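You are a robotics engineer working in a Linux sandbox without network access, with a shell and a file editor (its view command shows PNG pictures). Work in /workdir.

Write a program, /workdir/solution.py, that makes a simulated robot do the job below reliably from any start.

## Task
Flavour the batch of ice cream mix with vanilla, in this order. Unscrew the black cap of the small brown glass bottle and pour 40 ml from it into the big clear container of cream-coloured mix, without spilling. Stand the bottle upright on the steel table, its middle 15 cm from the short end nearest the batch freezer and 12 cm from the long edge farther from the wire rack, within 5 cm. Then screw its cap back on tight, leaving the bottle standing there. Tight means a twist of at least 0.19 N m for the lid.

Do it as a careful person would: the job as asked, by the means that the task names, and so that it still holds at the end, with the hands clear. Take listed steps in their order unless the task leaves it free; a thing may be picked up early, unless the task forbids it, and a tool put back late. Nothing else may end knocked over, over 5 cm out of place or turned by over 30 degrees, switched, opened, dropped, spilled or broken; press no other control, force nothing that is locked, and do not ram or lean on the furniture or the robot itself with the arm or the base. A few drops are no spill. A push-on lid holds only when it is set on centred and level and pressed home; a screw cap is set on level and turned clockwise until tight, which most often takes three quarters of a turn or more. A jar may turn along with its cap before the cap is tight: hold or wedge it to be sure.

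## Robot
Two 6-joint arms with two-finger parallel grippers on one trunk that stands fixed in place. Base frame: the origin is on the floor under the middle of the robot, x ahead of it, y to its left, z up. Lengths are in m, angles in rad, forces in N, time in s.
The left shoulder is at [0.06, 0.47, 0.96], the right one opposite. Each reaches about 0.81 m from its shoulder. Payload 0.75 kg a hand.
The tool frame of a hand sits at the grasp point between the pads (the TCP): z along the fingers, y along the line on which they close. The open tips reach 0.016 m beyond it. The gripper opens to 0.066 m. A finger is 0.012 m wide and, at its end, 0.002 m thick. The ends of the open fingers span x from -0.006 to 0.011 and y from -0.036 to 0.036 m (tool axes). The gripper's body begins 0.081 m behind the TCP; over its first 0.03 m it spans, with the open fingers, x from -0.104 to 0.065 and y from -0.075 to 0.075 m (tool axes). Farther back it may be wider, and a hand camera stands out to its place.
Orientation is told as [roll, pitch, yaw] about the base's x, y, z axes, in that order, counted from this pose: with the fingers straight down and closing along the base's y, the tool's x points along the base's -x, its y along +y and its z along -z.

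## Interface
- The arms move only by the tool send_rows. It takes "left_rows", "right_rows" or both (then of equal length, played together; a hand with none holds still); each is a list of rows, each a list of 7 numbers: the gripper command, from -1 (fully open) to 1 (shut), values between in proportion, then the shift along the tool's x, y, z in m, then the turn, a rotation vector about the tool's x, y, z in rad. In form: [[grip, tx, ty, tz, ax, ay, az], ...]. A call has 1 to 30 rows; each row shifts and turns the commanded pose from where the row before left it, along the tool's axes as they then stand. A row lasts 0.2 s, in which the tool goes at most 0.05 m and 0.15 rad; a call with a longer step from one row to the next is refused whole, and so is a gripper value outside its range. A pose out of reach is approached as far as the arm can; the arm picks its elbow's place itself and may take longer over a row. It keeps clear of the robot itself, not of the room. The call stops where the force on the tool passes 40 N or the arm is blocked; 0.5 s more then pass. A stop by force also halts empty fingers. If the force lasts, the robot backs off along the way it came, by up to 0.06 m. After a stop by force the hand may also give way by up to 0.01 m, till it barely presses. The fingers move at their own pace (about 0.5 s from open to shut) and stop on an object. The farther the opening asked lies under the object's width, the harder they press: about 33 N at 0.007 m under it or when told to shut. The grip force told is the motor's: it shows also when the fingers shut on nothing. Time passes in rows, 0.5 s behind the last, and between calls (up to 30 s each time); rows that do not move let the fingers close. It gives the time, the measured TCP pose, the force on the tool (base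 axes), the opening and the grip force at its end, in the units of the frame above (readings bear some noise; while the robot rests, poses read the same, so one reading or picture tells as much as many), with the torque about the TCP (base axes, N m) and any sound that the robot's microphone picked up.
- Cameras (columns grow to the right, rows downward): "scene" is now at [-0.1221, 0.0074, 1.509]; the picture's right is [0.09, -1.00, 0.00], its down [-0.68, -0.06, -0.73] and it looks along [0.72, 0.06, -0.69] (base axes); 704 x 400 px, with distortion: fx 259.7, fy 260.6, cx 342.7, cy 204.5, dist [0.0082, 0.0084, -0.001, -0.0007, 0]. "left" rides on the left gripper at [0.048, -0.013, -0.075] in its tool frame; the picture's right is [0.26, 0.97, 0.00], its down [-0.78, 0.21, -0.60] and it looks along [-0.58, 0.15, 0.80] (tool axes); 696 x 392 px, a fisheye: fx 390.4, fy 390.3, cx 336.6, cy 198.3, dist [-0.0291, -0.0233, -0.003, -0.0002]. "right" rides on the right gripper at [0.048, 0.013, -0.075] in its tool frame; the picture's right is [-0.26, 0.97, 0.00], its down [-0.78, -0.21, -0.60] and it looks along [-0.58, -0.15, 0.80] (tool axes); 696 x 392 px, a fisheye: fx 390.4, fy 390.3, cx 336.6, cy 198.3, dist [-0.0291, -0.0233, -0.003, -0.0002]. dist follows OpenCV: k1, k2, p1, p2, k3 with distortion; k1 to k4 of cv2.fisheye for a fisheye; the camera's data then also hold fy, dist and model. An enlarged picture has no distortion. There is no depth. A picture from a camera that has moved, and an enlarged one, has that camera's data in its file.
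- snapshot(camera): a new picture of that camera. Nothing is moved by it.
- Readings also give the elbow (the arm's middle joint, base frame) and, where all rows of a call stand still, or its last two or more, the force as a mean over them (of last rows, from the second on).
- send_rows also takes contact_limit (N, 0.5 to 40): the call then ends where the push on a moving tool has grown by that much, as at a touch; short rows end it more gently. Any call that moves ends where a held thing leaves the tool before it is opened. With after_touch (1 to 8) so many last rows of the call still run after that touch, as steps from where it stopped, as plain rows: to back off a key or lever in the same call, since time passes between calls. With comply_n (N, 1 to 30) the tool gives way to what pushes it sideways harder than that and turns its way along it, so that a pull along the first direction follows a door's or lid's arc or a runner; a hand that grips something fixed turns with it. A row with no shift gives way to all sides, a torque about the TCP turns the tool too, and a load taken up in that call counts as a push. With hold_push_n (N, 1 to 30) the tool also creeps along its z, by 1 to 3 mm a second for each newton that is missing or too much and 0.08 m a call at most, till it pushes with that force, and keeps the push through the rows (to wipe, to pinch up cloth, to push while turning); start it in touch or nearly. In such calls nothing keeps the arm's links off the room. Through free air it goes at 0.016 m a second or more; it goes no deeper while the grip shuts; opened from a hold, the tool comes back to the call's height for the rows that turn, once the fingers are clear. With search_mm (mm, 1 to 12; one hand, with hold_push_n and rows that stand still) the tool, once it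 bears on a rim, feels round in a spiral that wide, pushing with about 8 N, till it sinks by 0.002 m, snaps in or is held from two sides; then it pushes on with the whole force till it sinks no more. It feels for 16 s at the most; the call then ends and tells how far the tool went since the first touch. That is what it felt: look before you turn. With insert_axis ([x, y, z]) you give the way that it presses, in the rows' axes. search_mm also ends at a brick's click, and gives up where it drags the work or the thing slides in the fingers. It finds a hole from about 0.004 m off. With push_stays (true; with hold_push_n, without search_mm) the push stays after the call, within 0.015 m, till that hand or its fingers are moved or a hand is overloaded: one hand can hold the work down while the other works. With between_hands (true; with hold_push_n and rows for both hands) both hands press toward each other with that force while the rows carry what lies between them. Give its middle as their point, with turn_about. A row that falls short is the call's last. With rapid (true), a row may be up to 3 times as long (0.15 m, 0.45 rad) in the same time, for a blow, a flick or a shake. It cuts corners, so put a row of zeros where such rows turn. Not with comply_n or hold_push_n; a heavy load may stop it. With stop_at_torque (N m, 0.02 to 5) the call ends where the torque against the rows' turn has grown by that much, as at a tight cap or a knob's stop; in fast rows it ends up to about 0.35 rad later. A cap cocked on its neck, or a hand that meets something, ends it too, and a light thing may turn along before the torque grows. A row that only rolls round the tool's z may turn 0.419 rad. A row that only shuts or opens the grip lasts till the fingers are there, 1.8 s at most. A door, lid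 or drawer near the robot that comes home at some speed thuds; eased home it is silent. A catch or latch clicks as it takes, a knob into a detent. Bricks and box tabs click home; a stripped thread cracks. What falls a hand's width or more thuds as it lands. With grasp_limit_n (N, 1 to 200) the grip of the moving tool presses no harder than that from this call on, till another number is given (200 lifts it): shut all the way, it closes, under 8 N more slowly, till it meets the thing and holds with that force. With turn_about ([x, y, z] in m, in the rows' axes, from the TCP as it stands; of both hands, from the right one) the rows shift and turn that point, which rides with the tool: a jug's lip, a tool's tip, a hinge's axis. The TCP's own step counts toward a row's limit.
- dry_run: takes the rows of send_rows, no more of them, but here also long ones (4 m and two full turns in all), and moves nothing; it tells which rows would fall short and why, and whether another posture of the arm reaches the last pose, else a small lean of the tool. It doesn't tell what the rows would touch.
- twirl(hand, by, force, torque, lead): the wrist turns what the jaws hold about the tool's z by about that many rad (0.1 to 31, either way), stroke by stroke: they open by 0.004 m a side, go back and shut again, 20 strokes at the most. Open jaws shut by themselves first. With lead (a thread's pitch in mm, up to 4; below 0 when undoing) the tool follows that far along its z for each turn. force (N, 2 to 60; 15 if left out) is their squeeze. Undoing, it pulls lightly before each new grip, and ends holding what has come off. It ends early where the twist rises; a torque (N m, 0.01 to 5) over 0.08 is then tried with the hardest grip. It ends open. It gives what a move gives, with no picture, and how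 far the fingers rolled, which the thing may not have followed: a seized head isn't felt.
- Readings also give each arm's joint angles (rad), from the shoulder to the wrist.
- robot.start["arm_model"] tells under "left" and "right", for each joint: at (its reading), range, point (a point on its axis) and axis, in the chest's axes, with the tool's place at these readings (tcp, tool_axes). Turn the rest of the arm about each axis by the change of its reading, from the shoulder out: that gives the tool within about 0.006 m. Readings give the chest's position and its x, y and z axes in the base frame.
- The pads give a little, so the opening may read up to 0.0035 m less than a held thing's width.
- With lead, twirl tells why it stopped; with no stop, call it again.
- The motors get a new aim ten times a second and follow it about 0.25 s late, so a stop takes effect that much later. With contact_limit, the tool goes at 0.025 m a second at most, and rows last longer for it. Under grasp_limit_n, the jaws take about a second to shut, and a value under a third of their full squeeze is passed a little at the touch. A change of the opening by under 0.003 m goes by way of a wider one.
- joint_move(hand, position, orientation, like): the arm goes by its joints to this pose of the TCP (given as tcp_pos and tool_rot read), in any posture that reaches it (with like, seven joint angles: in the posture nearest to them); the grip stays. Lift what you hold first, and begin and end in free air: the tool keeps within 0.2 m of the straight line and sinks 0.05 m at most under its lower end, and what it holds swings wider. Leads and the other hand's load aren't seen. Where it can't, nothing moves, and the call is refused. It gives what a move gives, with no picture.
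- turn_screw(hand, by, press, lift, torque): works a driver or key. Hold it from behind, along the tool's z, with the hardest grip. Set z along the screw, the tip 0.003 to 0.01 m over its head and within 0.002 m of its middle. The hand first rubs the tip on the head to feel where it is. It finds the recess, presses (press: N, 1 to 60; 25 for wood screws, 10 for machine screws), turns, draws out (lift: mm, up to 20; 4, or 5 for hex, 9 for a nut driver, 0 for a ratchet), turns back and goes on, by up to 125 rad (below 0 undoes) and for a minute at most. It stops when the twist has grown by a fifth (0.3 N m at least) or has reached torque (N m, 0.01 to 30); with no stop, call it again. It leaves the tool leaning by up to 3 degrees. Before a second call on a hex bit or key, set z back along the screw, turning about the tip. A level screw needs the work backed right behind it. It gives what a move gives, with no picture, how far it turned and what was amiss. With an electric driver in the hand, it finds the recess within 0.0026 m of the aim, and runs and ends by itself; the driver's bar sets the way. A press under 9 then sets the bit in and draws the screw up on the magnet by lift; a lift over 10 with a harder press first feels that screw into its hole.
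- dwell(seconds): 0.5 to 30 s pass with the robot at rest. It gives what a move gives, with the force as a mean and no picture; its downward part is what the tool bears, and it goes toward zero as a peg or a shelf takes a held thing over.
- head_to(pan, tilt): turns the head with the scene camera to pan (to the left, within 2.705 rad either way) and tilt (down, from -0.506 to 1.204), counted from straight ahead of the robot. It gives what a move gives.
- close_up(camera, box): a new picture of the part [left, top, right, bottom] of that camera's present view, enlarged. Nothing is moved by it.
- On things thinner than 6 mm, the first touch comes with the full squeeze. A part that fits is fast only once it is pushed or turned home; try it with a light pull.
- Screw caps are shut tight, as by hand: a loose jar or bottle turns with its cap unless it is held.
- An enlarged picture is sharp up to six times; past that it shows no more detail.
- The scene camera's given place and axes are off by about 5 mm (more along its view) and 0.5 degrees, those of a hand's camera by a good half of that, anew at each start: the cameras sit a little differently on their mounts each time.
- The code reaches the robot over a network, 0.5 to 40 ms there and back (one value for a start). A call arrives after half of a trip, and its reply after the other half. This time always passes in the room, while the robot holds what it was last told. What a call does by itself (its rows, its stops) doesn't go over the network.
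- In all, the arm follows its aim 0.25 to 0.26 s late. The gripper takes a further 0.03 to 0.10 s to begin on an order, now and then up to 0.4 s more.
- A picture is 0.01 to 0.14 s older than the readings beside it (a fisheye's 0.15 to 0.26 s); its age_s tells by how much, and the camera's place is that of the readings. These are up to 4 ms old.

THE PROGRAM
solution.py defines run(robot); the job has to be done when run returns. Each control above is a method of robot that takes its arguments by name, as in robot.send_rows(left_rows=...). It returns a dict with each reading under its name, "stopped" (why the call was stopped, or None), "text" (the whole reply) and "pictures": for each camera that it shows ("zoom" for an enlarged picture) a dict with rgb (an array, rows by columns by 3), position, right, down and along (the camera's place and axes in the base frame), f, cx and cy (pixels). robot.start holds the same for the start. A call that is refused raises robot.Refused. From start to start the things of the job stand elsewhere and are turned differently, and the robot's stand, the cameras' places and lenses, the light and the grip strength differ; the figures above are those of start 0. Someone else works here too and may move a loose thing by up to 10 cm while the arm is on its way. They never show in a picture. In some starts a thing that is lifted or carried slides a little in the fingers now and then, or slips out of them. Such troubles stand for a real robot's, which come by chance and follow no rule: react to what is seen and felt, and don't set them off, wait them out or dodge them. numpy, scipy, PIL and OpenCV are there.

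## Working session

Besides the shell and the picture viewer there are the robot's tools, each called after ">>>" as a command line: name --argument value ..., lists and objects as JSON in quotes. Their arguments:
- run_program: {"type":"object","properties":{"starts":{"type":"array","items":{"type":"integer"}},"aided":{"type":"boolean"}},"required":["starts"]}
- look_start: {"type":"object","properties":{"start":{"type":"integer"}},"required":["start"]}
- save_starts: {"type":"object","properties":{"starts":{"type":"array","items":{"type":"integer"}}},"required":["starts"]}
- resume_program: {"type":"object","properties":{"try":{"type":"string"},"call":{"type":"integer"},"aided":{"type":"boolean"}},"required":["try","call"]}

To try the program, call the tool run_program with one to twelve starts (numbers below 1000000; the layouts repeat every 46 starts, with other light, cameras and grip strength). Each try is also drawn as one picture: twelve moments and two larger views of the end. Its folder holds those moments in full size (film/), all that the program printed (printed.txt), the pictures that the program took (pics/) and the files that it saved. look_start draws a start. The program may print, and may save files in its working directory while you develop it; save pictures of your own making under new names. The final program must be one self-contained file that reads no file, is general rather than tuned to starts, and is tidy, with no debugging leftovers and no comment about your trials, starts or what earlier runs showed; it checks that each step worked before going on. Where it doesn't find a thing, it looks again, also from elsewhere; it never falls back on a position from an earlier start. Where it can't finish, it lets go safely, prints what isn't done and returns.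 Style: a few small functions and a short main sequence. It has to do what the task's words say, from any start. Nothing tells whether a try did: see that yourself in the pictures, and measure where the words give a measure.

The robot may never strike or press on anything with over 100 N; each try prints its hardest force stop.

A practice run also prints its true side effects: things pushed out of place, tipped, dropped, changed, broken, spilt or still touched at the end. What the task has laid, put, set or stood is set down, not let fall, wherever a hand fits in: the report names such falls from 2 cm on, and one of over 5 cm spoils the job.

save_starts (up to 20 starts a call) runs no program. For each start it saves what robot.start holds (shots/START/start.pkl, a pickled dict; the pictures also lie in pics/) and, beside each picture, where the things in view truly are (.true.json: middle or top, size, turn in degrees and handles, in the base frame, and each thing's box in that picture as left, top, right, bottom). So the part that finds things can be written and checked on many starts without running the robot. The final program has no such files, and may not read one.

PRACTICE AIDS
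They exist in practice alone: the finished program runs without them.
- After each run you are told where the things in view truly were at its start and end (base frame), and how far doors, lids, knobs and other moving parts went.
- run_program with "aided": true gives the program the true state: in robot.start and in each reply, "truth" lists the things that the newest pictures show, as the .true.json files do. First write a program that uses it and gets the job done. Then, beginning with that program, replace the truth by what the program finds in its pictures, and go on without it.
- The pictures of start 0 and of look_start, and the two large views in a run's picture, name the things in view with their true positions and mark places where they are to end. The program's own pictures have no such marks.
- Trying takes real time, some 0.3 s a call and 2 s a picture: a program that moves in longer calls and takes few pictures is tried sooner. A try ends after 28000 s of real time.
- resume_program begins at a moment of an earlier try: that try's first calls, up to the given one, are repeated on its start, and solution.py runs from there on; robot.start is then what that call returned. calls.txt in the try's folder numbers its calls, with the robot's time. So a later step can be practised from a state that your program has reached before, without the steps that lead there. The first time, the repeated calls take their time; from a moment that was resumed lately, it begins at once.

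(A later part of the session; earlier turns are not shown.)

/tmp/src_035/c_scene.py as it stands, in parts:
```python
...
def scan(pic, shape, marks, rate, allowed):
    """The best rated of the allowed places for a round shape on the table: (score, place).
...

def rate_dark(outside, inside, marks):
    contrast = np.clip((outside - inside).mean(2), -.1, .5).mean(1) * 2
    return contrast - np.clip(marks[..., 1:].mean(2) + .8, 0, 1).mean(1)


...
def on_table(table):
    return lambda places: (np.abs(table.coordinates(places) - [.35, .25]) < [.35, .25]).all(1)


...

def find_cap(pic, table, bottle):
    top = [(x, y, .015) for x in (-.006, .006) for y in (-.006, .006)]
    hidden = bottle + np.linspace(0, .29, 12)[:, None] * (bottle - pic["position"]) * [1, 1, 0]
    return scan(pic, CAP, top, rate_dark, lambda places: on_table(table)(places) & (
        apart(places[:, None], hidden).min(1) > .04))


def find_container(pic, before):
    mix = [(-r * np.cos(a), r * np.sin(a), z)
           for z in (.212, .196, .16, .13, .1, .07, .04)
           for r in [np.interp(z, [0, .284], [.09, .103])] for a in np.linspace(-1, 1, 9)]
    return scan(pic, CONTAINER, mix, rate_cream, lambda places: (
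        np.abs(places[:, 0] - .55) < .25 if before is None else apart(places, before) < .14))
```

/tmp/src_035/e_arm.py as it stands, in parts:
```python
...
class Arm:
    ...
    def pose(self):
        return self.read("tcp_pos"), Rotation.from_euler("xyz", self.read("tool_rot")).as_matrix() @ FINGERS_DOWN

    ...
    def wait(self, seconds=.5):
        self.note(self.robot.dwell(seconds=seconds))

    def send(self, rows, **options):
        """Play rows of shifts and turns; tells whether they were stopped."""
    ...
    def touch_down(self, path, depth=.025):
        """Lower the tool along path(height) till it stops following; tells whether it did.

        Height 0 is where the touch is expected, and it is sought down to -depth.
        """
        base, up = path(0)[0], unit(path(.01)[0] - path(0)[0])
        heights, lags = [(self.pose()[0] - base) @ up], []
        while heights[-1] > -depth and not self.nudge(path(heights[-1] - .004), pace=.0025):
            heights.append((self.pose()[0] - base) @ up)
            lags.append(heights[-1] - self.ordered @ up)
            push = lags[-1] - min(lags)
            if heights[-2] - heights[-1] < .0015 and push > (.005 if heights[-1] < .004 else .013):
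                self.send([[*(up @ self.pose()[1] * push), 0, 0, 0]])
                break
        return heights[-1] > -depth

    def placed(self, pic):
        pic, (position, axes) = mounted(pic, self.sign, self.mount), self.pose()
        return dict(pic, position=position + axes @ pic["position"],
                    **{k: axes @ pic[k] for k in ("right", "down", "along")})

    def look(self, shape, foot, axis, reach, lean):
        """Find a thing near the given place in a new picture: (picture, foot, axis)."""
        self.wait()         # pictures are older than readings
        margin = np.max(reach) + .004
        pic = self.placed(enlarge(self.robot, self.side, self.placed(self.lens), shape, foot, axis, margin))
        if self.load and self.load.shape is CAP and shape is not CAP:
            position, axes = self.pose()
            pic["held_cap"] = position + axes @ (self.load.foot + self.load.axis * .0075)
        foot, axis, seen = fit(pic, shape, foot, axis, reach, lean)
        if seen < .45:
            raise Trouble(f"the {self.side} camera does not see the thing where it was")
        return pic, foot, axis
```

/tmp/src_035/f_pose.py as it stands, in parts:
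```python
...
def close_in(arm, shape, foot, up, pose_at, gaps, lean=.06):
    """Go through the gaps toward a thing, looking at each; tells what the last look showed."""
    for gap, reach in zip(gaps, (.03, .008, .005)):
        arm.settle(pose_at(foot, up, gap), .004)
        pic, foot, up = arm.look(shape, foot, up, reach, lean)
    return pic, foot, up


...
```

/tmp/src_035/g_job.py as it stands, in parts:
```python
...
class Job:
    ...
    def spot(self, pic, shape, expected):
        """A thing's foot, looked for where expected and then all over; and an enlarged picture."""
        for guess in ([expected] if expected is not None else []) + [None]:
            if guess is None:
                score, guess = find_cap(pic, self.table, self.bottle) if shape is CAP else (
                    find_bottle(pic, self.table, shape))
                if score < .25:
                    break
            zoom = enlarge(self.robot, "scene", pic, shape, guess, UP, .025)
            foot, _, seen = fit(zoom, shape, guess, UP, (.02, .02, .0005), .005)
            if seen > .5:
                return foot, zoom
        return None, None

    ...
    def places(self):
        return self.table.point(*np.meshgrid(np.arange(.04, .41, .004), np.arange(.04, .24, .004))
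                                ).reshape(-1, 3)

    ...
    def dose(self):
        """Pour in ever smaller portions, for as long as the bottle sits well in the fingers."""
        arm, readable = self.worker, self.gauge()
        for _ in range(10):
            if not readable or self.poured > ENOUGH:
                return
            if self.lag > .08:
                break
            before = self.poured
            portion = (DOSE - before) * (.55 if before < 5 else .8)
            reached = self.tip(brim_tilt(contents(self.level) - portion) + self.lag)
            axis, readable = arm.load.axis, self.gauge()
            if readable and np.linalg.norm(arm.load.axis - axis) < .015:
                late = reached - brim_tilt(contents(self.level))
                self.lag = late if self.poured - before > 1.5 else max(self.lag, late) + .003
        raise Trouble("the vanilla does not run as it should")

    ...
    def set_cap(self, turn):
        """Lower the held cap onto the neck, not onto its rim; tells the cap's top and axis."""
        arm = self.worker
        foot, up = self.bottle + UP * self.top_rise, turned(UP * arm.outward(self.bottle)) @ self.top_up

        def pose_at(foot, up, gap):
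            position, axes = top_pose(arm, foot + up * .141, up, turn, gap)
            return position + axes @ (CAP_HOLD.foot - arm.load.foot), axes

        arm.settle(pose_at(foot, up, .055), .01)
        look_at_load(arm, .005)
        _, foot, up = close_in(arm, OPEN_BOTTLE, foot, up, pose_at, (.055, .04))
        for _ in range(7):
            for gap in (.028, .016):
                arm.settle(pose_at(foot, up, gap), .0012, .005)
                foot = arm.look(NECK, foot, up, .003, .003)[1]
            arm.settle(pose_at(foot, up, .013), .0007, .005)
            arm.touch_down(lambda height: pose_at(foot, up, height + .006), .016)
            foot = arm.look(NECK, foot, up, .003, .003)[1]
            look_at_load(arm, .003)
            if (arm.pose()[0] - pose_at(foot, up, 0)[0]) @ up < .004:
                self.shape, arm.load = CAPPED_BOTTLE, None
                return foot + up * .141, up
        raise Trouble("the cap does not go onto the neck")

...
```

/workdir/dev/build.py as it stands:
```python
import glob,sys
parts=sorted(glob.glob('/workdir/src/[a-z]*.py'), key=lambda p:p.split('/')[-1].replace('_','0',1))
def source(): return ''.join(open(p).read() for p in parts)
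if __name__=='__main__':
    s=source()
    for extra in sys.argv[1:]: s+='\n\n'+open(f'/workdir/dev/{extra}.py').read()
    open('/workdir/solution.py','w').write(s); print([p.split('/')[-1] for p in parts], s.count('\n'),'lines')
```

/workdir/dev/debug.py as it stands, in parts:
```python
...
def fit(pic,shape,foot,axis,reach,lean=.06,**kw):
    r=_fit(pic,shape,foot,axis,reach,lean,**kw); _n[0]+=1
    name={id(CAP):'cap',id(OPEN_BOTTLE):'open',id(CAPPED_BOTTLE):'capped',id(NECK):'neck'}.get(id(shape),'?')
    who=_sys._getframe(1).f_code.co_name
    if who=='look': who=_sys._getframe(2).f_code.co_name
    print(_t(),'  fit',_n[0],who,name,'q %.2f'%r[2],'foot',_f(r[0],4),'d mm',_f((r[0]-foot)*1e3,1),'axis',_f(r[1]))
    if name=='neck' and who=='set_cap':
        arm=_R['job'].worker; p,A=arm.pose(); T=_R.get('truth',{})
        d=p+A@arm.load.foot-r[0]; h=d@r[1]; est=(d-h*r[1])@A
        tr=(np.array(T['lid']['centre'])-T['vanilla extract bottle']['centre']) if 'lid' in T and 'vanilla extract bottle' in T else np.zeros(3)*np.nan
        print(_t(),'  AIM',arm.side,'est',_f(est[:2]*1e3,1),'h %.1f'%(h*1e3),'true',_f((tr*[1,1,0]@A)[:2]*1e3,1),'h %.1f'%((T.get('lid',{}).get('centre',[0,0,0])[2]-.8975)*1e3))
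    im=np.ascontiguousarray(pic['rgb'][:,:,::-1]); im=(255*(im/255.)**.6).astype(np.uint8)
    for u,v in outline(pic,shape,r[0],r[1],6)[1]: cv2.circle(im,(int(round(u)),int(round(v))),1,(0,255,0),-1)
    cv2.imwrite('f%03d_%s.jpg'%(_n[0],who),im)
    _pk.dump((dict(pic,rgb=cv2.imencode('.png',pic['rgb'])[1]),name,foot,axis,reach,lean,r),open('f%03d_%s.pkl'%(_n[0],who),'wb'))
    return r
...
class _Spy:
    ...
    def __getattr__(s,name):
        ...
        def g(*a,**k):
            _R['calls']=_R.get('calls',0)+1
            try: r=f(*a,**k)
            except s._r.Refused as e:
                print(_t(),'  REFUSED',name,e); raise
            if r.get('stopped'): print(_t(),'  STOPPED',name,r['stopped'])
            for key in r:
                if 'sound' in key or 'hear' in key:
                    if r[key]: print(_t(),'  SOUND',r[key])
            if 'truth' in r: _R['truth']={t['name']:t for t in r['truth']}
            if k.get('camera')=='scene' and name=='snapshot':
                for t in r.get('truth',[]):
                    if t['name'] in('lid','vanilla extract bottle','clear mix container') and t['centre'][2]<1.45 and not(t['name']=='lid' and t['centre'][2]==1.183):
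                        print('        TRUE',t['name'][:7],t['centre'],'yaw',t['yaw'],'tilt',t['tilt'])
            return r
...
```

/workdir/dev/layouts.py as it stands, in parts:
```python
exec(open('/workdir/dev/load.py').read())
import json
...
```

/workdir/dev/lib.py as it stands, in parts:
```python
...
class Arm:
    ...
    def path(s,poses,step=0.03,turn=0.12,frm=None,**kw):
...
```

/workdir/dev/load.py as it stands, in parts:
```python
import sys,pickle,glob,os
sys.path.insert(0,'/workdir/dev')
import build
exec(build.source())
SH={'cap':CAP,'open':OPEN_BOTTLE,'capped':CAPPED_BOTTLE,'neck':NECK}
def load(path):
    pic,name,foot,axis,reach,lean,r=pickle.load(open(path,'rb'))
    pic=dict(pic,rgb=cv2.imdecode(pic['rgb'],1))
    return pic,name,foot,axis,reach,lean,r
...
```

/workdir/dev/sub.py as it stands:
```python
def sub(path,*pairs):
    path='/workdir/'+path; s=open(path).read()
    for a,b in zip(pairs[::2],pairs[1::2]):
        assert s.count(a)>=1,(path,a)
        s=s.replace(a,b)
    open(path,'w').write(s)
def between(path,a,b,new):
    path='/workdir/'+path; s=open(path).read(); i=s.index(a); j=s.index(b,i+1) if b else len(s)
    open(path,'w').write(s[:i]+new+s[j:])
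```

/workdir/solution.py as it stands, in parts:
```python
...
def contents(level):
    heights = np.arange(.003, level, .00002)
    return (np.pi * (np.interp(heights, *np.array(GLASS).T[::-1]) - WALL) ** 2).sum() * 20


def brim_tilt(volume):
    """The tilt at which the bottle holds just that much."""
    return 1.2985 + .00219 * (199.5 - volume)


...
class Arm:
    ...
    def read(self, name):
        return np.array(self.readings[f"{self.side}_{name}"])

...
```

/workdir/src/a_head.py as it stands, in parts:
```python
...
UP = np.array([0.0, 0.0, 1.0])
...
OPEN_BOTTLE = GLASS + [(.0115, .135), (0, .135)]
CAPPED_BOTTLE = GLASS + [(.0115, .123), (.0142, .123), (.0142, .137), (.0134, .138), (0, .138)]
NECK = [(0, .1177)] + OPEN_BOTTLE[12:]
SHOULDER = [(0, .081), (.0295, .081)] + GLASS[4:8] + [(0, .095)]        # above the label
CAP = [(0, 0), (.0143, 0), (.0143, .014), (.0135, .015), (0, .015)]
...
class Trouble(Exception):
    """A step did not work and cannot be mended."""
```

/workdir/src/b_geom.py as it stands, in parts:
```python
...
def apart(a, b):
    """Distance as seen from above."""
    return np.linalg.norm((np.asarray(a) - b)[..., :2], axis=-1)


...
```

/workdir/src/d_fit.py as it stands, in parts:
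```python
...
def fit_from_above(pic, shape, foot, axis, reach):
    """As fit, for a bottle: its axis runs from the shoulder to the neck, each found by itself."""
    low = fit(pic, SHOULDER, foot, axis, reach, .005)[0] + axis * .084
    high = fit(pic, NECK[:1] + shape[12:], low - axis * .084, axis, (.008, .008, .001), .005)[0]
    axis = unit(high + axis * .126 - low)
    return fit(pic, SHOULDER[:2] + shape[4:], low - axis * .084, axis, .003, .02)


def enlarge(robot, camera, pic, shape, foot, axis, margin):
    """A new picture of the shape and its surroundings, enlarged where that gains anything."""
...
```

```bash
cd /workdir; python3 - <<'E'
import sys; sys.path.insert(0,'/workdir/dev')
from sub import *
between('src/c_scene.py','def find_cap(','def find_container(','''def find_cap(pic, table, bottle):
    """Not where the bottle hides the table, or is mirrored in it."""
    masked = bottle + np.linspace(-.2, .29, 20)[:, None] * (bottle - pic["position"]) * [1, 1, 0]
    return scan(pic, CAP, [UP * .015], rate_blob, lambda places: on_table(table)(places) & (
        apart(places[:, None], masked).min(1) > .04))


''')
sub('src/c_scene.py','def rate_dark(','''def rate_blob(outside, inside, _):
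    return np.clip((outside - inside).mean(2), -.1, .3).mean(1) * 2


def rate_dark(''')
sub('src/g_job.py','if seen > .5:','if seen > (.35 if shape is CAP else .5):')
E
for r in 035_start21 035_start33 035_start29; do awk '/SET_CAP/{p=1} /TIGHTEN/{p=0} p' runs/$r/log.txt | grep -E "down|AIM|SET_CAP|Could" | cut -c1-110 | head -75; done
```

```text
[284.9 #228] SET_CAP 
[295.6 #241]   AIM left est [0.2, -0.4] h 152.8 true [0.0, 0.0] h 152.5
[303.4 #249]   AIM left est [-0.5, 0.6] h 141.7 true [-1.0, 0.2] h 142.5
      down [0.4065, 0.0973, 1.043] lag 1.1159 F [ 21.4 -24.3  10.9]
      down [0.4064, 0.0972, 1.0431] lag 1.1204 F [ 6.8 -6.7  1.3]
      down [0.406, 0.0985, 1.0427] lag 1.1356 F [-6.8  7.3 -1.8]
[314.0 #258]   touch_down l True at [0.4052, 0.1003, 1.0603] (4)
[315.0 #260]   AIM left est [0.7, 2.0] h 153.2 true [1.4, 1.7] h 152.5
[319.7 #266]   AIM left est [-1.0, -0.1] h 154.3 true [-1.0, 0.2] h 153.5
[326.3 #273]   AIM left est [1.0, -0.3] h 141.9 true [1.0, -0.2] h 142.5
      down [0.4059, 0.0976, 1.0435] lag 1.1366 F [ 22.2 -22.9  12. ]
      down [0.4058, 0.0976, 1.0398] lag 1.1369 F [ 22.5 -23.5  10.8]
      down [0.4058, 0.0975, 1.0367] lag 1.1390 F [ 19.6 -21.5   9.7]
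      down [0.4059, 0.0976, 1.0344] lag 1.1407 F [ 18.9 -21.   11.6]
      down [0.4057, 0.0978, 1.0344] lag 1.1413 F [ 19.6 -23.   12.5]
      down [0.4051, 0.0984, 1.0342] lag 1.1564 F [-15.2  13.7  -6.8]
[338.6 #283]   touch_down l True at [0.4055, 0.0989, 1.0423] (7)
[339.6 #285]   AIM left est [-0.2, 0.6] h 131.5 true [-0.8, 1.2] h 134.5
[347.3 #293]   AIM left est [1.8, -0.4] h 156.2 true [0.8, -1.2] h 155.5
[357.2 #303]   AIM left est [0.6, 0.6] h 139.8 true [-1.0, 0.2] h 139.5
      down [0.4061, 0.0963, 1.0429] lag 1.1618 F [ 18.9 -21.   12.7]
      down [0.4059, 0.0965, 1.043] lag 1.1651 F [ 18.7 -22.   14.1]
      down [0.4057, 0.097, 1.0429] lag 1.1815 F [  7.9 -11.3  17.6]
[370.9 #315]   touch_down l True at [0.4052, 0.0988, 1.0522] (4)
[371.9 #317]   AIM left est [0.9, 0.9] h 145.0 true [-1.0, 0.2] h 145.5
[379.1 #325]   AIM left est [-0.7, 0.1] h 155.8 true [-1.2, -0.8] h 154.5
[381.8 #328]   AIM left est [0.2, -0.5] h 141.1 true [-0.2, -1.0] h 140.5
      down [0.4066, 0.0971, 1.043] lag 1.1818 F [ 17.6 -17.   10. ]
      down [0.4062, 0.0974, 1.043] lag 1.1858 F [ 20.3 -22.   15.7]
      down [0.4062, 0.0973, 1.0428] lag 1.2011 F [ 12.2 -12.5  20.6]
[393.4 #338]   touch_down l True at [0.4047, 0.0975, 1.0525] (4)
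[394.4 #340]   AIM left est [1.2, -0.2] h 145.1 true [0.8, -1.2] h 144.5
[398.4 #345]   AIM left est [0.5, -0.1] h 155.7 true [1.0, -0.2] h 155.5
[403.0 #350]   AIM left est [-0.8, 0.5] h 143.7 true [0.0, 0.0] h 143.5
      down [0.4047, 0.0979, 1.042] lag 1.1972 F [ 20.5 -22.1  10.7]
      down [0.4056, 0.0976, 1.036] lag 1.2075 F [ 10.4 -12.2   9.1]
      down [0.4052, 0.0977, 1.0343] lag 1.1982 F [ 12.8 -14.1   3.9]
      down [0.405, 0.0981, 1.0343] lag 1.2160 F [-2.6  1.2  6.4]
[413.3 #357]   touch_down l True at [0.4052, 0.0979, 1.0403] (5)
[414.3 #359]   AIM left est [-0.2, -0.3] h 132.1 true [-1.0, 0.2] h 134.5
[419.7 #365]   AIM left est [0.3, -0.7] h 155.8 true [-0.2, -1.0] h 155.5
[423.0 #369]   AIM left est [-0.5, -0.4] h 141.0 true [-1.2, -0.8] h 141.5
      down [0.4061, 0.0983, 1.0443] lag 1.2276 F [ 10.6 -11.6  10.5]
      down [0.4063, 0.0972, 1.0382] lag 1.2267 F [ 12.6 -12.9  10. ]
      down [0.4054, 0.0976, 1.0344] lag 1.2144 F [ 12.5 -13.4   2.4]
      down [0.4051, 0.0979, 1.0343] lag 1.2183 F [ 19.2 -22.8  12.5]
      down [0.4051, 0.098, 1.0343] lag 1.2330 F [-1.7  0.8  4.1]
[432.8 #376]   touch_down l True at [0.4049, 0.099, 1.0419] (6)
[433.9 #378]   AIM left est [-0.3, 0.6] h 132.8 true [-0.8, 1.2] h 135.5
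[444.6 #389]   AIM left est [1.3, -0.1] h 159.1 true [1.0, -0.2] h 159.5
[448.3 #393]   AIM left est [-1.2, 0.8] h 141.7 true [-2.0, 0.4] h 141.5
      down [0.407, 0.0977, 1.0436] lag 1.2339 F [ 20.7 -23.   11.4]
      down [0.407, 0.0977, 1.0431] lag 1.2374 F [ 19.6 -22.9  13.3]
      down [0.4052, 0.0978, 1.0404] lag 1.2509 F [-17.9  20.8 -12.4]
      down [0.406, 0.097, 1.0377] lag 1.2522 F [ 2.  -1.6  6.5]
      down [0.4059, 0.0972, 1.0343] lag 1.2431 F [ 17.9 -20.6  15.3]
      down [0.4057, 0.0974, 1.0342] lag 1.2604 F [  8.6 -11.2  19.7]
[461.9 #403]   touch_down l True at [0.4057, 0.0973, 1.0396] (7)
[462.9 #405]   AIM left est [-0.1, -0.1] h 133.2 true [-1.2, -0.8] h 136.5
Could not screw the cap on: the cap does not go onto the neck.
      down [0.3471, 0.3071, 0.9213] lag 1.2775 F [ 2.  -1.7  6.8]
      down [0.3447, 0.3077, 0.917] lag 1.2775 F [ 2.6 -1.3  7.1]
      down [0.3442, 0.308, 0.9122] lag 1.2772 F [ 2.5 -1.4  7.4]
      down [0.3441, 0.308, 0.9078] lag 1.2778 F [ 2.2 -1.  10.8]
      down [0.3443, 0.3079, 0.9078] lag 1.2825 F [-0.5  0.8 19.1]
[497.7 #429]   touch_down l True at [0.3442, 0.3079, 0.9079] (6)
[559.4 #482] SET_CAP 
[569.2 #494]   AIM left est [0.3, 0.5] h 153.6 true [1.2, 0.7] h 153.5
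[573.1 #498]   AIM left est [0.3, 0.5] h 141.2 true [0.2, 1.0] h 142.5
      down [0.4032, 0.0982, 1.0433] lag 1.2540 F [ 22.  -23.1  10.3]
      down [0.4036, 0.0978, 1.0376] lag 1.2535 F [ 21.5 -23.8  10.1]
      down [0.4032, 0.0985, 1.0343] lag 1.2554 F [ 20.4 -23.8  11.2]
      down [0.4027, 0.099, 1.0344] lag 1.2595 F [ 19.  -20.7  13.1]
[588.0 #512]   touch_down l True at [0.4014, 0.1002, 1.0351] (5)
[589.0 #514]   AIM left est [-0.3, 0.2] h 128.5 true [0.2, 1.0] h 130.5
[397.9 #321] SET_CAP 
[406.8 #332]   AIM right est [1.9, 0.3] h 154.7 true [0.4, 1.4] h 153.5
[413.3 #339]   AIM right est [0.7, -0.1] h 139.9 true [0.0, 0.0] h 140.5
      down [0.4135, -0.0779, 1.0507] lag 1.1526 F [-2.2 -2.8  2. ]
      down [0.4151, -0.0759, 1.044] lag 1.1518 F [-19.4 -23.6 -13.4]
      down [0.4148, -0.0754, 1.0349] lag 1.1377 F [21.8 24.7 13.3]
      down [0.4148, -0.0757, 1.0348] lag 1.1415 F [19.1 21.4 14.6]
      down [0.4141, -0.076, 1.0348] lag 1.1509 F [-19.9 -24.1 -13.3]
[424.1 #348]   touch_down r True at [0.4141, -0.0757, 1.046] (6)
[425.1 #350]   AIM right est [1.8, -0.2] h 136.5 true [0.9, 0.5] h 136.5
[433.2 #358]   AIM right est [0.1, -1.2] h 156.1 true [-0.9, -0.5] h 155.5
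[440.2 #365]   AIM right est [-0.5, 1.1] h 140.0 true [-1.0, 1.8] h 140.5
      down [0.4151, -0.0753, 1.0434] lag 1.1501 F [21.3 24.8 12.7]
      down [0.4138, -0.0766, 1.0415] lag 1.1522 F [18.3 20.7 10.9]
      down [0.4132, -0.077, 1.0391] lag 1.1640 F [ 8.7 11.   9.2]
      down [0.4145, -0.0762, 1.0348] lag 1.1636 F [3.5 6.3 8.4]
      down [0.4144, -0.0771, 1.0355] lag 1.1541 F [-12.4 -11.6 -11.1]
      down [0.4147, -0.0768, 1.035] lag 1.1691 F [-5.7 -4.1  2.1]
[454.3 #375]   touch_down r True at [0.414, -0.0769, 1.0506] (7)
[455.3 #377]   AIM right est [0.3, 1.0] h 141.2 true [0.4, 1.4] h 142.5
[461.1 #383]   AIM right est [0.8, -0.9] h 154.5 true [0.5, -0.9] h 153.5
[467.1 #389]   AIM right est [0.6, 1.0] h 140.6 true [0.4, 1.4] h 141.5
      down [0.4134, -0.0765, 1.0432] lag 1.1670 F [22.9 26.9 11.6]
      down [0.4146, -0.0756, 1.0403] lag 1.1667 F [21.9 27.2 11.9]
      down [0.4145, -0.0763, 1.0363] lag 1.1667 F [17.  21.6  9.1]
      down [0.4141, -0.0768, 1.0348] lag 1.1820 F [18.8 23.3 18.4]
[478.6 #398]   touch_down r True at [0.4124, -0.0782, 1.0457] (5)
[479.6 #400]   AIM right est [-1.0, 0.5] h 136.8 true [-0.5, 0.9] h 138.5
[489.8 #409]   AIM right est [0.5, -0.6] h 155.7 true [-0.9, -0.5] h 155.5
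[493.4 #413]   AIM right est [0.7, 1.2] h 139.8 true [0.4, 1.4] h 140.5
      down [0.4138, -0.0758, 1.0403] lag 1.1814 F [22.4 27.  12.6]
      down [0.4142, -0.076, 1.0349] lag 1.1825 F [23.1 26.4 12. ]
      down [0.4138, -0.0765, 1.0349] lag 1.1865 F [21.5 25.6 12.2]
[505.2 #423]   touch_down r True at [0.4128, -0.0775, 1.0353] (4)
[506.2 #425]   AIM right est [-0.1, 0.3] h 127.8 true [0.0, 0.0] h 128.5
[339.5 #270] SET_CAP 
[350.7 #283]   AIM right est [-0.7, 1.6] h 154.3 true [-1.8, 1.3] h 152.5
[354.8 #287]   AIM right est [-0.3, -1.0] h 139.9 true [-1.8, -0.9] h 139.5
      down [0.3497, -0.1523, 1.0434] lag 1.2165 F [12.2 12.4  5.7]
      down [0.349, -0.1523, 1.0373] lag 1.2148 F [13.8 14.8  5.5]
      down [0.3486, -0.1527, 1.0374] lag 1.2192 F [11.4 11.9 10.1]
      down [0.3486, -0.1526, 1.0374] lag 1.2312 F [ 5.3  7.9 13. ]
[366.2 #297]   touch_down r True at [0.3477, -0.1533, 1.0418] (5)
[367.2 #299]   AIM right est [0.6, 0.9] h 131.1 true [-0.9, -0.5] h 132.5
[374.7 #306]   AIM right est [0.2, -0.1] h 156.3 true [-0.9, -0.5] h 155.5
[379.7 #311]   AIM right est [0.1, -0.3] h 142.2 true [-0.9, -0.5] h 142.5
      down [0.3489, -0.1528, 1.0438] lag 1.2425 F [1.8 0.3 4.2]
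      down [0.3493, -0.1523, 1.04] lag 1.2449 F [3.3 2.1 6.4]
      down [0.3479, -0.1525, 1.0375] lag 1.2348 F [13.6 13.2  7.4]
      down [0.3488, -0.1522, 1.0371] lag 1.2496 F [ 4.   4.9 15.8]
[390.5 #319]   touch_down r True at [0.3484, -0.1525, 1.0392] (5)
[391.5 #321]   AIM right est [0.6, -0.0] h 129.8 true [-0.4, -1.4] h 130.5
```

```bash
cd /workdir; python3 - <<'E'
import sys; sys.path.insert(0,'/workdir/dev')
from sub import *
sub('src/e_arm.py','self.send([[*(up @ self.pose()[1] * push), 0, 0, 0]])','self.send([[*(up @ self.pose()[1] * min(push, .005)), 0, 0, 0]])')
between('src/e_arm.py','    def look(self',None,'''    def look(self, shape, foot, axis, reach, lean):
        """Find a thing near the given place in a new picture: (picture, foot, axis)."""
        self.wait()         # pictures are older than readings
        (position, axes), lens = self.pose(), self.placed(self.lens)
        pic = self.placed(enlarge(self.robot, self.side, lens, shape, foot, axis, reach + .004))
        if self.load and self.load.shape is CAP:
            pic["held_cap"] = position + axes @ (self.load.foot + self.load.axis * .0075)
        if shape in (OPEN_BOTTLE, CAPPED_BOTTLE) and axes[2, 2] < -.7:
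            foot, axis, seen = fit_from_above(pic, shape, foot, axis, reach)
        else:
            foot, axis, seen = fit(pic, shape, foot, axis, reach, lean)
        if seen < .45:
            raise Trouble(f"the {self.side} camera does not see the thing where it was")
        return pic, foot, axis
''')
sub('src/g_job.py','''        _, foot, up = close_in(arm, OPEN_BOTTLE, foot, up, pose_at, (.055, .04))
''','''        foot = close_in(arm, SHOULDER, foot, up, pose_at, [.055], .005)[1]
        _, foot, up = close_in(arm, OPEN_BOTTLE, foot, up, pose_at, [.05])
''')
sub('dev/debug.py',"id(NECK):'neck'}.get(id(shape),'?')","id(NECK):'neck',id(SHOULDER):'shoulder'}.get(id(shape),shape)",
"who,name,'q %.2f'","who,name if isinstance(name,str) else 'part','q %.2f'",
"            _R['calls']=_R.get('calls',0)+1\n","            _R['calls']=_R.get('calls',0)+1\n            if _R['calls']>850: raise RuntimeError('call budget')\n")
sub('dev/load.py',"'neck':NECK}","'neck':NECK,'shoulder':SHOULDER}")
E
for r in runs/03[45]_*; do echo $r; grep -E " tip |liquid_surface" $r/log.txt | sed -E 's/up \[.*\] //' | cut -c1-100 | grep tip; tail -1 $r/log.txt | cut -c1-50; done
```

```text
runs/034_start11
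[198.4 #151]   tip aim 77.2 reached 77.1 poured before 0.0 lag 0.00 (7)
[213.8 #162]   tip aim 78.9 reached 79.1 poured before 25.1 lag -0.43 (7)
Poured 40 ml; the bottle stands at its place, its 
runs/034_start13
[198.0 #156]   tip aim 77.3 reached 77.6 poured before 0.0 lag 0.00 (8)
[213.1 #167]   tip aim 79.7 reached 79.8 poured before 20.1 lag 0.50 (8)
[227.6 #177]   tip aim 80.4 reached 80.6 poured before 34.9 lag 0.80 (7)
Poured 43 ml; the bottle stands at its place, its 
runs/034_start3
[206.3 #155]   tip aim 77.2 reached 77.0 poured before 0.0 lag 0.00 (8)
[220.5 #165]   tip aim 78.9 reached 79.1 poured before 24.1 lag -0.39 (7)
[237.9 #178]   tip aim 79.5 reached 80.1 poured before 36.4 lag 0.11 (8)
Poured 48 ml; the bottle stands at its place, its 
runs/034_start4
[215.5 #170]   tip aim 77.3 reached 77.3 poured before 0.0 lag 0.00 (7)
[229.6 #180]   tip aim 79.5 reached 79.6 poured before 18.7 lag 0.46 (7)
[243.8 #190]   tip aim 80.1 reached 80.4 poured before 35.4 lag 0.60 (7)
Poured 44 ml; the bottle stands at its place, its 
runs/034_start7
[152.3 #119]   tip aim 77.2 reached 77.2 poured before 0.0 lag 0.00 (7)
[171.9 #135]   tip aim 79.2 reached 79.4 poured before 22.6 lag 0.00 (8)
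Poured 41 ml; the bottle stands at its place, its 
runs/034_start8
[159.9 #122]   tip aim 77.1 reached 77.5 poured before 0.0 lag 0.00 (7)
[176.2 #134]   tip aim 79.0 reached 79.3 poured before 27.0 lag -0.28 (7)
Poured 41 ml; the bottle stands at its place, its 
runs/035_start14
[281.5 #217]   tip aim 77.0 reached 77.1 poured before 0.0 lag 0.00 (7)
[296.5 #228]   tip aim 79.2 reached 79.0 poured before 19.1 lag 0.46 (8)
[310.7 #238]   tip aim 79.8 reached 79.9 poured before 32.4 lag 0.72 (7)
Poured 39 ml; the bottle stands at its place, its 
runs/035_start20
[194.8 #152]   tip aim 77.2 reached 77.1 poured before 0.0 lag 0.00 (8)
[210.7 #164]   tip aim 78.1 reached 77.9 poured before 30.0 lag -1.09 (8)
Poured 41 ml; the bottle stands at its place, its 
runs/035_start21
[157.8 #121]   tip aim 77.2 reached 77.3 poured before 0.0 lag 0.00 (8)
[172.6 #132]   tip aim 79.0 reached 78.8 poured before 22.6 lag 0.00 (8)
[190.1 #146]   tip aim 79.5 reached 79.4 poured before 33.4 lag 0.18 (8)
[205.8 #157]   tip aim 79.9 reached 79.6 poured before 35.0 lag 0.55 (8)
Poured 43 ml; the bottle stands at its place, its 
runs/035_start29
[227.2 #174]   tip aim 77.2 reached 77.1 poured before 0.0 lag 0.00 (8)
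[244.7 #187]   tip aim 79.0 reached 79.0 poured before 21.1 lag -0.02 (8)
[258.9 #197]   tip aim 79.7 reached 79.6 poured before 32.5 lag 0.47 (7)
Poured 44 ml; the bottle stands at its place, its 
runs/035_start31
[235.2 #184]   tip aim 77.3 reached 77.4 poured before 0.0 lag 0.00 (8)
[249.8 #194]   tip aim 78.9 reached 78.6 poured before 25.6 lag -0.33 (7)
[265.4 #206]   tip aim 79.0 reached 78.7 poured before 36.4 lag -0.52 (8)
Not done: screw the cap on, see the bottle at its 
runs/035_start33
[274.8 #219]   tip aim 77.0 reached 76.6 poured before 0.0 lag 0.00 (8)
[290.4 #230]   tip aim 78.9 reached 79.0 poured before 17.7 lag 0.15 (8)
[307.7 #243]   tip aim 79.8 reached 79.9 poured before 32.4 lag 0.65 (8)
[322.8 #254]   tip aim 80.2 reached 79.9 poured before 37.4 lag 0.97 (8)
Poured 38 ml; the bottle stands at its place, its 
```

```bash
cd /workdir; python3 - <<'E'
import sys; sys.path.insert(0,'/workdir/dev')
from sub import *
sub('src/g_job.py','''                late = reached - brim_tilt(contents(self.level))
                self.lag = late if self.poured - before > 1.5 else max(self.lag, late) + .003
''','''                surprise = reached - brim_tilt(contents(self.level)) - self.lag
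                self.lag += surprise * (1 if before < 5 else .5) + .003 * (self.poured < before + 1)
''','(.55 if before < 5 else .8)','(.55 if before < 5 else .75)')
E
python3 dev/build.py debug; python3 -c "
import ast;ast.parse(open('/workdir/solution.py').read())"
```

```text
['a_head.py', 'b_geom.py', 'c_scene.py', 'd_fit.py', 'd2_bottle.py', 'e_arm.py', 'f_pose.py', 'g_job.py'] 1386 lines
```

>>> run_program --starts '[9,10,15,16,18,26]' --aided true

```text
start 9: the program ran to its end; ended at 460 s after 362 calls; force stops 0; side effects: none; picture: runs/036_start9/film.png
truly, at the start (base frame, m): vanilla extract bottle middle [0.376, 0.058, 0.957], turned 1.0 degrees; clear mix container middle [0.593, 0.157, 1.032], turned 103.0 degrees; big white pail middle [0.45, 0.571, 1.007], turned -20.0 degrees; soap pump middle [0.479, 0.35, 1.066], slid to -0.0 (shut 0.0, open 0.013); tall white ice cream tub middle [0.45, 0.571, 1.027], turned -90.0 degrees; lilac hand soap middle [0.475, 0.353, 0.965], turned 2.0 degrees; white spatula middle [0.716, 0.471, 1.011], turned -70.0 degrees; short white ice cream tub middle [0.7, 0.465, 0.998], turned -90.0 degrees; lid middle [0.376, 0.058, 1.021], turned 1.0 degrees
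truly, at the end (base frame, m): vanilla extract bottle middle [0.346, 0.059, 0.957], turned 23.0 degrees; clear mix container middle [0.593, 0.157, 1.032], turned 104.0 degrees; soap pump middle [0.479, 0.35, 1.066], slid to -0.0 (shut 0.0, open 0.013); lilac hand soap middle [0.475, 0.353, 0.965], turned 2.0 degrees; big white pail middle [0.45, 0.571, 1.007], turned -20.0 degrees; tall white ice cream tub middle [0.45, 0.571, 1.027], turned -90.0 degrees; lid middle [0.346, 0.059, 1.021], turned 147.0 degrees
truly, parts that move: soap pump slides from 0 (shut) to 13 (open) mm: -0 at the start, -0 to -0 on the way, -0 at the end
[459.2 #362] Poured 38 ml; the bottle stands at its place, its cap tight.

start 10: the program ran to its end; ended at 461 s after 365 calls; force stops 0; side effects: none; picture: runs/036_start10/film.png
truly, at the start (base frame, m): vanilla extract bottle middle [0.272, 0.191, 0.957], turned -57.0 degrees; clear mix container middle [0.577, 0.143, 1.032], turned -114.0 degrees; big white pail middle [0.45, 0.571, 1.007], turned -20.0 degrees; soap pump middle [0.479, 0.35, 1.066], slid to -0.0 (shut 0.0, open 0.013); tall white ice cream tub middle [0.45, 0.571, 1.027], turned -90.0 degrees; lilac hand soap middle [0.475, 0.353, 0.965], turned 2.0 degrees; lid middle [0.272, 0.191, 1.021], turned -57.0 degrees; white spatula middle [0.716, 0.471, 1.011], turned -70.0 degrees; short white ice cream tub middle [0.7, 0.465, 0.998], turned -90.0 degrees
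truly, at the end (base frame, m): vanilla extract bottle middle [0.35, 0.065, 0.957], turned 34.0 degrees; clear mix container middle [0.577, 0.143, 1.032], turned -114.0 degrees; soap pump middle [0.479, 0.35, 1.066], slid to -0.0 (shut 0.0, open 0.013); lilac hand soap middle [0.475, 0.353, 0.965], turned 2.0 degrees; big white pail middle [0.45, 0.571, 1.007], turned -20.0 degrees; tall white ice cream tub middle [0.45, 0.571, 1.027], turned -90.0 degrees; lid middle [0.35, 0.065, 1.021], turned -96.0 degrees
truly, parts that move: soap pump slides from 0 (shut) to 13 (open) mm: -0 at the start, -0 to -0 on the way, -0 at the end
[192.3 #143] Could not pour the vanilla: the liquid's level is not to be seen.
[459.7 #365] Poured 38 ml; the bottle stands at its place, its cap tight.

start 15: the program ran to its end; ended at 383 s after 288 calls; force stops 0; side effects: none; picture: runs/036_start15/film.png
truly, at the start (base frame, m): vanilla extract bottle middle [0.332, -0.116, 0.957], turned -67.0 degrees; clear mix container middle [0.582, -0.209, 1.032], turned 176.0 degrees; big white pail middle [0.45, 0.321, 1.007], turned -20.0 degrees; tall white ice cream tub middle [0.45, 0.321, 1.027], turned -90.0 degrees; white tasting spoon middle [0.471, 0.561, 0.951], turned -50.0 degrees; white tasting spoon middle [0.48, 0.578, 0.946], turned -58.0 degrees; caramel-stained tasting spoon middle [0.491, 0.586, 0.943], turned -66.0 degrees; tub of tasting spoons middle [0.49, 0.588, 0.946], turned -90.0 degrees; white tasting spoon middle [0.504, 0.589, 0.946], turned -74.0 degrees; white tasting spoon middle [0.524, 0.585, 0.952], turned -81.0 degrees; lid middle [0.332, -0.116, 1.021], turned -67.0 degrees; soap pump middle [0.479, 0.1, 1.066],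 slid to -0.0 (shut 0.0, open 0.013); lid middle [0.745, 0.428, 1.183], turned -80.0 degrees
truly, at the end (base frame, m): vanilla extract bottle middle [0.348, -0.194, 0.957], turned 166.0 degrees; clear mix container middle [0.582, -0.209, 1.032], turned 176.0 degrees; big white pail middle [0.45, 0.321, 1.007], turned -20.0 degrees; tall white ice cream tub middle [0.45, 0.321, 1.027], turned -90.0 degrees; lid middle [0.348, -0.194, 1.021], turned 96.0 degrees; lid middle [0.745, 0.428, 1.183], turned -80.0 degrees; soap pump middle [0.479, 0.1, 1.066], slid to -0.0 (shut 0.0, open 0.013); white tasting spoon middle [0.471, 0.561, 0.951], turned -50.0 degrees; white tasting spoon middle [0.48, 0.578, 0.946], turned -58.0 degrees
truly, parts that move: soap pump slides from 0 (shut) to 13 (open) mm: -0 at the start, -0 to -0 on the way, -0 at the end
[382.3 #288] Poured 43 ml; the bottle stands at its place, its cap tight.

start 16: the program ran to its end; ended at 381 s after 293 calls; force stops 0; side effects: none; picture: runs/036_start16/film.png
truly, at the start (base frame, m): vanilla extract bottle middle [0.316, -0.06, 0.957], turned 66.0 degrees; clear mix container middle [0.582, -0.219, 1.032], turned 92.0 degrees; big white pail middle [0.5, 0.371, 1.007], turned -20.0 degrees; tall white ice cream tub middle [0.5, 0.371, 1.027], turned -90.0 degrees; white tasting spoon middle [0.521, 0.611, 0.951], turned -50.0 degrees; white tasting spoon middle [0.53, 0.628, 0.946], turned -58.0 degrees; caramel-stained tasting spoon middle [0.541, 0.636, 0.943], turned -66.0 degrees; tub of tasting spoons middle [0.54, 0.638, 0.946], turned -90.0 degrees; white tasting spoon middle [0.554, 0.639, 0.946], turned -74.0 degrees; white tasting spoon middle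 [0.574, 0.635, 0.952], turned -81.0 degrees; soap pump middle [0.529, 0.15, 1.066], slid to -0.0 (shut 0.0, open 0.013); lid middle [0.316, -0.06, 1.021], turned 66.0 degrees; lilac hand soap middle [0.525, 0.153, 0.965], turned 2.0 degrees
truly, at the end (base frame, m): vanilla extract bottle middle [0.381, -0.148, 0.957], turned 96.0 degrees; clear mix container middle [0.582, -0.219, 1.032], turned 92.0 degrees; big white pail middle [0.5, 0.371, 1.007], turned -20.0 degrees; tall white ice cream tub middle [0.5, 0.371, 1.027], turned -90.0 degrees; soap pump middle [0.529, 0.15, 1.066], slid to -0.0 (shut 0.0, open 0.013); lid middle [0.381, -0.148, 1.021], turned 122.0 degrees; lid middle [0.795, 0.478, 1.183], turned -80.0 degrees; lilac hand soap middle [0.525, 0.153, 0.965], turned 2.0 degrees
truly, parts that move: soap pump slides from 0 (shut) to 13 (open) mm: -0 at the start, -0 to -0 on the way, -0 at the end
[380.2 #293] Poured 38 ml; the bottle stands at its place, its cap tight.

start 18: the program ran to its end; ended at 421 s after 326 calls; force stops 0; side effects: none; picture: runs/036_start18/film.png
truly, at the start (base frame, m): vanilla extract bottle middle [0.485, 0.028, 0.957], turned 144.0 degrees; clear mix container middle [0.632, -0.211, 1.032], turned 134.0 degrees
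truly, at the end (base frame, m): vanilla extract bottle middle [0.406, -0.082, 0.957], turned 146.0 degrees; clear mix container middle [0.632, -0.211, 1.032], turned 134.0 degrees; lid middle [0.406, -0.082, 1.021], turned 177.0 degrees
truly, parts that move: soap pump slides from 0 (shut) to 13 (open) mm: -0 at the start, -0 to -0 on the way, -0 at the end
[420.1 #326] Poured 39 ml; the bottle stands at its place, its cap tight.

start 26: the program ran to its end; ended at 436 s after 341 calls; force stops 0; side effects: none; picture: runs/036_start26/film.png
truly, at the start (base frame, m): vanilla extract bottle middle [0.379, -0.046, 0.957], turned 160.0 degrees; clear mix container middle [0.58, -0.143, 1.032], turned 102.0 degrees; prep table right end top [0.61, 0.28, 0.89], turned -90.0 degrees; white tasting spoon middle [0.471, 0.511, 0.951], turned -50.0 degrees; white tasting spoon middle [0.48, 0.528, 0.946], turned -58.0 degrees; big white pail middle [0.45, 0.271, 1.007], turned -20.0 degrees; tall white ice cream tub middle [0.45, 0.271, 1.027], turned -90.0 degrees; caramel-stained tasting spoon middle [0.491, 0.536, 0.943], turned -66.0 degrees; tub of tasting spoons middle [0.49, 0.538, 0.946], turned -90.0 degrees; white tasting spoon middle [0.504, 0.539, 0.946], turned -74.0 degrees; white tasting spoon middle [0.524, 0.535, 0.952], turned -81.0 degrees; sealed sleeve of tub lids middle [0.645, 0.705, 1.038], turned -66.0 degrees
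truly, at the end (base frame, m): vanilla extract bottle middle [0.348, -0.22, 0.957], turned 175.0 degrees; clear mix container middle [0.58, -0.143, 1.032], turned 102.0 degrees; big white pail middle [0.45, 0.271, 1.007], turned -20.0 degrees; lid middle [0.348, -0.22, 1.021], turned 172.0 degrees; tall white ice cream tub middle [0.45, 0.271, 1.027], turned -90.0 degrees; lid middle [0.745, 0.378, 1.183], turned -80.0 degrees; soap pump middle [0.479, 0.05, 1.066], slid to -0.0 (shut 0.0, open 0.013); white tasting spoon middle [0.471, 0.511, 0.951], turned -50.0 degrees; white tasting spoon middle [0.48, 0.528, 0.946], turned -58.0 degrees; caramel-stained tasting spoon middle [0.491, 0.536, 0.943], turned -66.0 degrees; tub of tasting spoons middle [0.49, 0.538, 0.946], turned -90.0 degrees
truly, parts that move: soap pump slides from 0 (shut) to 13 (open) mm: -0 at the start, -0 to -0 on the way, -0 at the end
[ 50.0 #37] Could not unscrew the cap: what the right hand held has slipped.
[435.7 #341] Poured 41 ml; the bottle stands at its place, its cap tight.
```

```bash
cd /workdir; for r in runs/036_*; do echo "== $r"; grep -E "find_table|AIM| tip |liquid_surface|Could|tighten|stands_firm|STOPPED|SOUND|REFUSED" $r/log.txt | sed -E 's/up \[.*\] //' | cut -c1-120; done
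```

```text
== runs/036_start10
[ 14.2 #13]   find_table 0.65 goal [0.347, 0.056, 0.89]
[178.8 #131]   liquid_surface level 0.0838 clear 0.66 vol 199.0
[192.3 #143]   liquid_surface level 0.0846 clear 0.20 vol 201.0
Could not pour the vanilla: the liquid's level is not to be seen.
[251.1 #192]   liquid_surface level 0.0832 clear 0.62 vol 197.5
[267.9 #209]   liquid_surface level 0.0848 clear 0.46 vol 201.4
[281.2 #217]   tip aim 77.2 reached 76.8 poured before 0.0 lag 0.00 (8)
[283.7 #221]   liquid_surface level 0.0734 clear 0.68 vol 173.4
[297.5 #229]   tip aim 78.1 reached 78.0 poured before 26.0 lag -0.85 (8)
[299.3 #232]   liquid_surface level 0.0686 clear 0.64 vol 161.6
[393.4 #313]   AIM left est [-0.6, -2.0] h 152.9 true [-0.5, -1.9] h 151.5
[397.0 #317]   AIM left est [0.3, -0.5] h 140.6 true [0.0, 0.0] h 141.5
[411.0 #329]   AIM left est [0.8, -0.7] h 127.0 true [0.0, 0.0] h 127.5
[428.6 #340]   STOPPED send_rows stopped in row 14 (left hand): the torque grew by the amount asked; the commanded pose 
[438.7 #349]   stands_firm True (9)
[438.7 #349]   tighten 4.84 (14)
== runs/036_start15
[ 14.1 #13]   find_table 0.76 goal [0.365, -0.204, 0.89]
[139.9 #98]   liquid_surface level 0.0838 clear 0.52 vol 199.0
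[158.2 #115]   liquid_surface level 0.0838 clear 0.60 vol 199.0
[171.8 #123]   tip aim 77.2 reached 76.7 poured before 0.0 lag 0.00 (8)
[173.5 #126]   liquid_surface level 0.0768 clear 0.77 vol 181.8
[187.4 #134]   tip aim 78.8 reached 78.7 poured before 17.2 lag 0.06 (8)
[189.8 #138]   liquid_surface level 0.0720 clear 0.76 vol 170.0
[203.3 #146]   tip aim 79.4 reached 79.1 poured before 29.0 lag 0.31 (8)
[205.0 #149]   liquid_surface level 0.0704 clear 0.75 vol 166.0
[218.9 #157]   tip aim 79.7 reached 80.0 poured before 33.0 lag 0.41 (8)
[220.8 #160]   liquid_surface level 0.0662 clear 0.64 vol 155.7
[312.2 #236]   AIM right est [1.6, 0.6] h 154.5 true [0.9, 0.4] h 152.5
[315.2 #239]   AIM right est [0.5, -0.6] h 138.1 true [0.4, -0.9] h 139.5
[327.2 #249]   AIM right est [0.1, 0.0] h 125.5 true [0.0, 0.0] h 126.5
[345.6 #262]   STOPPED send_rows stopped in row 25 (right hand): the torque grew by the amount asked; the commanded pose
[361.6 #272]   stands_firm True (7)
[361.6 #272]   tighten 5.64 (15)
== runs/036_start16
[ 14.3 #13]   find_table 0.65 goal [0.404, -0.166, 0.89]
[137.9 #100]   liquid_surface level 0.0836 clear 0.56 vol 198.5
[150.9 #111]   liquid_surface level 0.0840 clear 0.35 vol 199.5
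[164.7 #119]   tip aim 77.2 reached 77.2 poured before 0.0 lag 0.00 (8)
[166.3 #122]   liquid_surface level 0.0740 clear 0.77 vol 174.9
[179.3 #129]   tip aim 78.7 reached 78.7 poured before 24.1 lag -0.33 (7)
[185.2 #136]   liquid_surface level 0.0696 clear 0.77 vol 164.1
[199.3 #144]   tip aim 79.1 reached 79.0 poured before 34.9 lag -0.26 (8)
[201.1 #147]   liquid_surface level 0.0684 clear 0.73 vol 161.1
[289.5 #218]   AIM right est [-0.2, -1.2] h 154.6 true [0.9, -1.8] h 153.5
[297.8 #226]   AIM right est [-0.9, -1.2] h 139.7 true [-0.5, -1.3] h 140.5
[306.2 #235]   AIM right est [-0.9, 0.5] h 133.6 true [0.0, 0.0] h 134.5
[315.4 #244]   AIM right est [1.3, 0.4] h 156.0 true [2.2, -0.1] h 155.5
[322.1 #250]   AIM right est [0.5, -0.5] h 140.4 true [1.3, -0.5] h 141.5
[331.4 #259]   AIM right est [-0.4, 0.3] h 126.0 true [0.0, 0.0] h 127.5
[352.5 #273]   STOPPED send_rows stopped in row 17 (right hand): the torque grew by the amount asked; the commanded pose
[359.6 #277]   stands_firm True (4)
[359.6 #277]   tighten 4.94 (11)
== runs/036_start18
[ 14.4 #13]   find_table 0.79 goal [0.428, -0.071, 0.89]
[187.7 #138]   liquid_surface level 0.0838 clear 0.53 vol 199.0
[205.8 #155]   liquid_surface level 0.0848 clear 0.44 vol 201.4
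[218.7 #162]   tip aim 77.1 reached 76.9 poured before 0.0 lag 0.00 (7)
[222.6 #167]   liquid_surface level 0.0741 clear 0.44 vol 175.2
[237.0 #175]   tip aim 78.3 reached 77.8 poured before 25.1 lag -0.58 (8)
[243.3 #182]   liquid_surface level 0.0693 clear 0.49 vol 163.3
[257.5 #190]   tip aim 78.4 reached 78.4 poured before 36.9 lag -0.84 (8)
[259.3 #193]   liquid_surface level 0.0683 clear 0.50 vol 160.8
[352.5 #274]   AIM right est [0.9, -0.3] h 156.1 true [0.5, -0.9] h 153.5
[357.0 #278]   AIM right est [-1.5, -1.0] h 139.2 true [-1.7, -1.0] h 140.5
[368.0 #288]   AIM right est [0.6, -0.0] h 125.6 true [-0.4, -1.4] h 126.5
[391.1 #303]   STOPPED send_rows stopped in row 10 (right hand): the torque grew by the amount asked; the commanded pose
[399.1 #310]   stands_firm True (7)
[399.1 #310]   tighten 4.91 (13)
== runs/036_start26
[ 14.2 #13]   find_table 0.75 goal [0.347, -0.246, 0.89]
[ 48.4 #37]   STOPPED send_rows stopped in row 6 (right hand): the held thing left the tool; the commanded pose is now t
Could not unscrew the cap: what the right hand held has slipped.
[224.8 #171]   liquid_surface level 0.0834 clear 0.51 vol 198.0
[242.7 #188]   liquid_surface level 0.0838 clear 0.61 vol 199.0
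[256.2 #196]   tip aim 77.3 reached 77.0 poured before 0.0 lag 0.00 (8)
[257.8 #199]   liquid_surface level 0.0760 clear 0.73 vol 179.8
[271.7 #207]   tip aim 79.0 reached 79.1 poured before 18.7 lag 0.10 (8)
[273.4 #210]   liquid_surface level 0.0700 clear 0.66 vol 165.1
[286.5 #217]   tip aim 79.6 reached 79.7 poured before 33.4 lag 0.25 (7)
[289.1 #221]   liquid_surface level 0.0670 clear 0.67 vol 157.6
[373.1 #293]   AIM right est [-0.3, -0.2] h 152.6 true [-0.9, -0.4] h 152.5
[376.2 #296]   AIM right est [-0.1, -0.1] h 140.1 true [0.0, 0.0] h 141.5
[385.2 #304]   AIM right est [0.4, 0.1] h 125.3 true [0.0, 0.0] h 126.5
[401.3 #315]   STOPPED send_rows stopped in row 20 (right hand): the torque grew by the amount asked; the commanded pose
[415.3 #325]   stands_firm True (7)
[415.3 #325]   tighten 4.87 (15)
== runs/036_start9
[ 14.4 #13]   find_table 0.71 goal [0.351, 0.05, 0.89]
[197.6 #146]   liquid_surface level 0.0834 clear 0.63 vol 198.0
[217.2 #165]   liquid_surface level 0.0846 clear 0.32 vol 201.0
[230.8 #173]   tip aim 77.2 reached 76.9 poured before 0.0 lag 0.00 (8)
[234.4 #178]   liquid_surface level 0.0744 clear 0.72 vol 175.9
[248.3 #186]   tip aim 78.4 reached 78.2 poured before 23.6 lag -0.49 (8)
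[250.1 #189]   liquid_surface level 0.0706 clear 0.72 vol 166.5
[263.5 #196]   tip aim 78.8 reached 78.8 poured before 32.9 lag -0.39 (7)
[268.5 #202]   liquid_surface level 0.0684 clear 0.74 vol 161.1
[361.6 #282]   AIM left est [-1.3, 0.1] h 151.9 true [-1.0, -0.1] h 152.5
[365.1 #286]   AIM left est [0.7, -1.7] h 141.9 true [1.2, -1.9] h 142.5
[379.7 #300]   AIM left est [1.7, 0.9] h 137.2 true [0.9, 1.1] h 136.5
[384.2 #305]   AIM left est [-1.4, 1.5] h 154.1 true [-1.2, 1.9] h 153.5
[391.9 #312]   AIM left est [2.2, -1.0] h 142.5 true [1.1, -0.9] h 141.5
[408.7 #326]   AIM left est [0.9, -0.3] h 126.5 true [0.0, 0.0] h 126.5
[431.7 #341]   STOPPED send_rows stopped in row 10 (left hand): the torque grew by the amount asked; the commanded pose 
[438.0 #346]   stands_firm True (5)
[438.0 #346]   tighten 4.87 (13)
```

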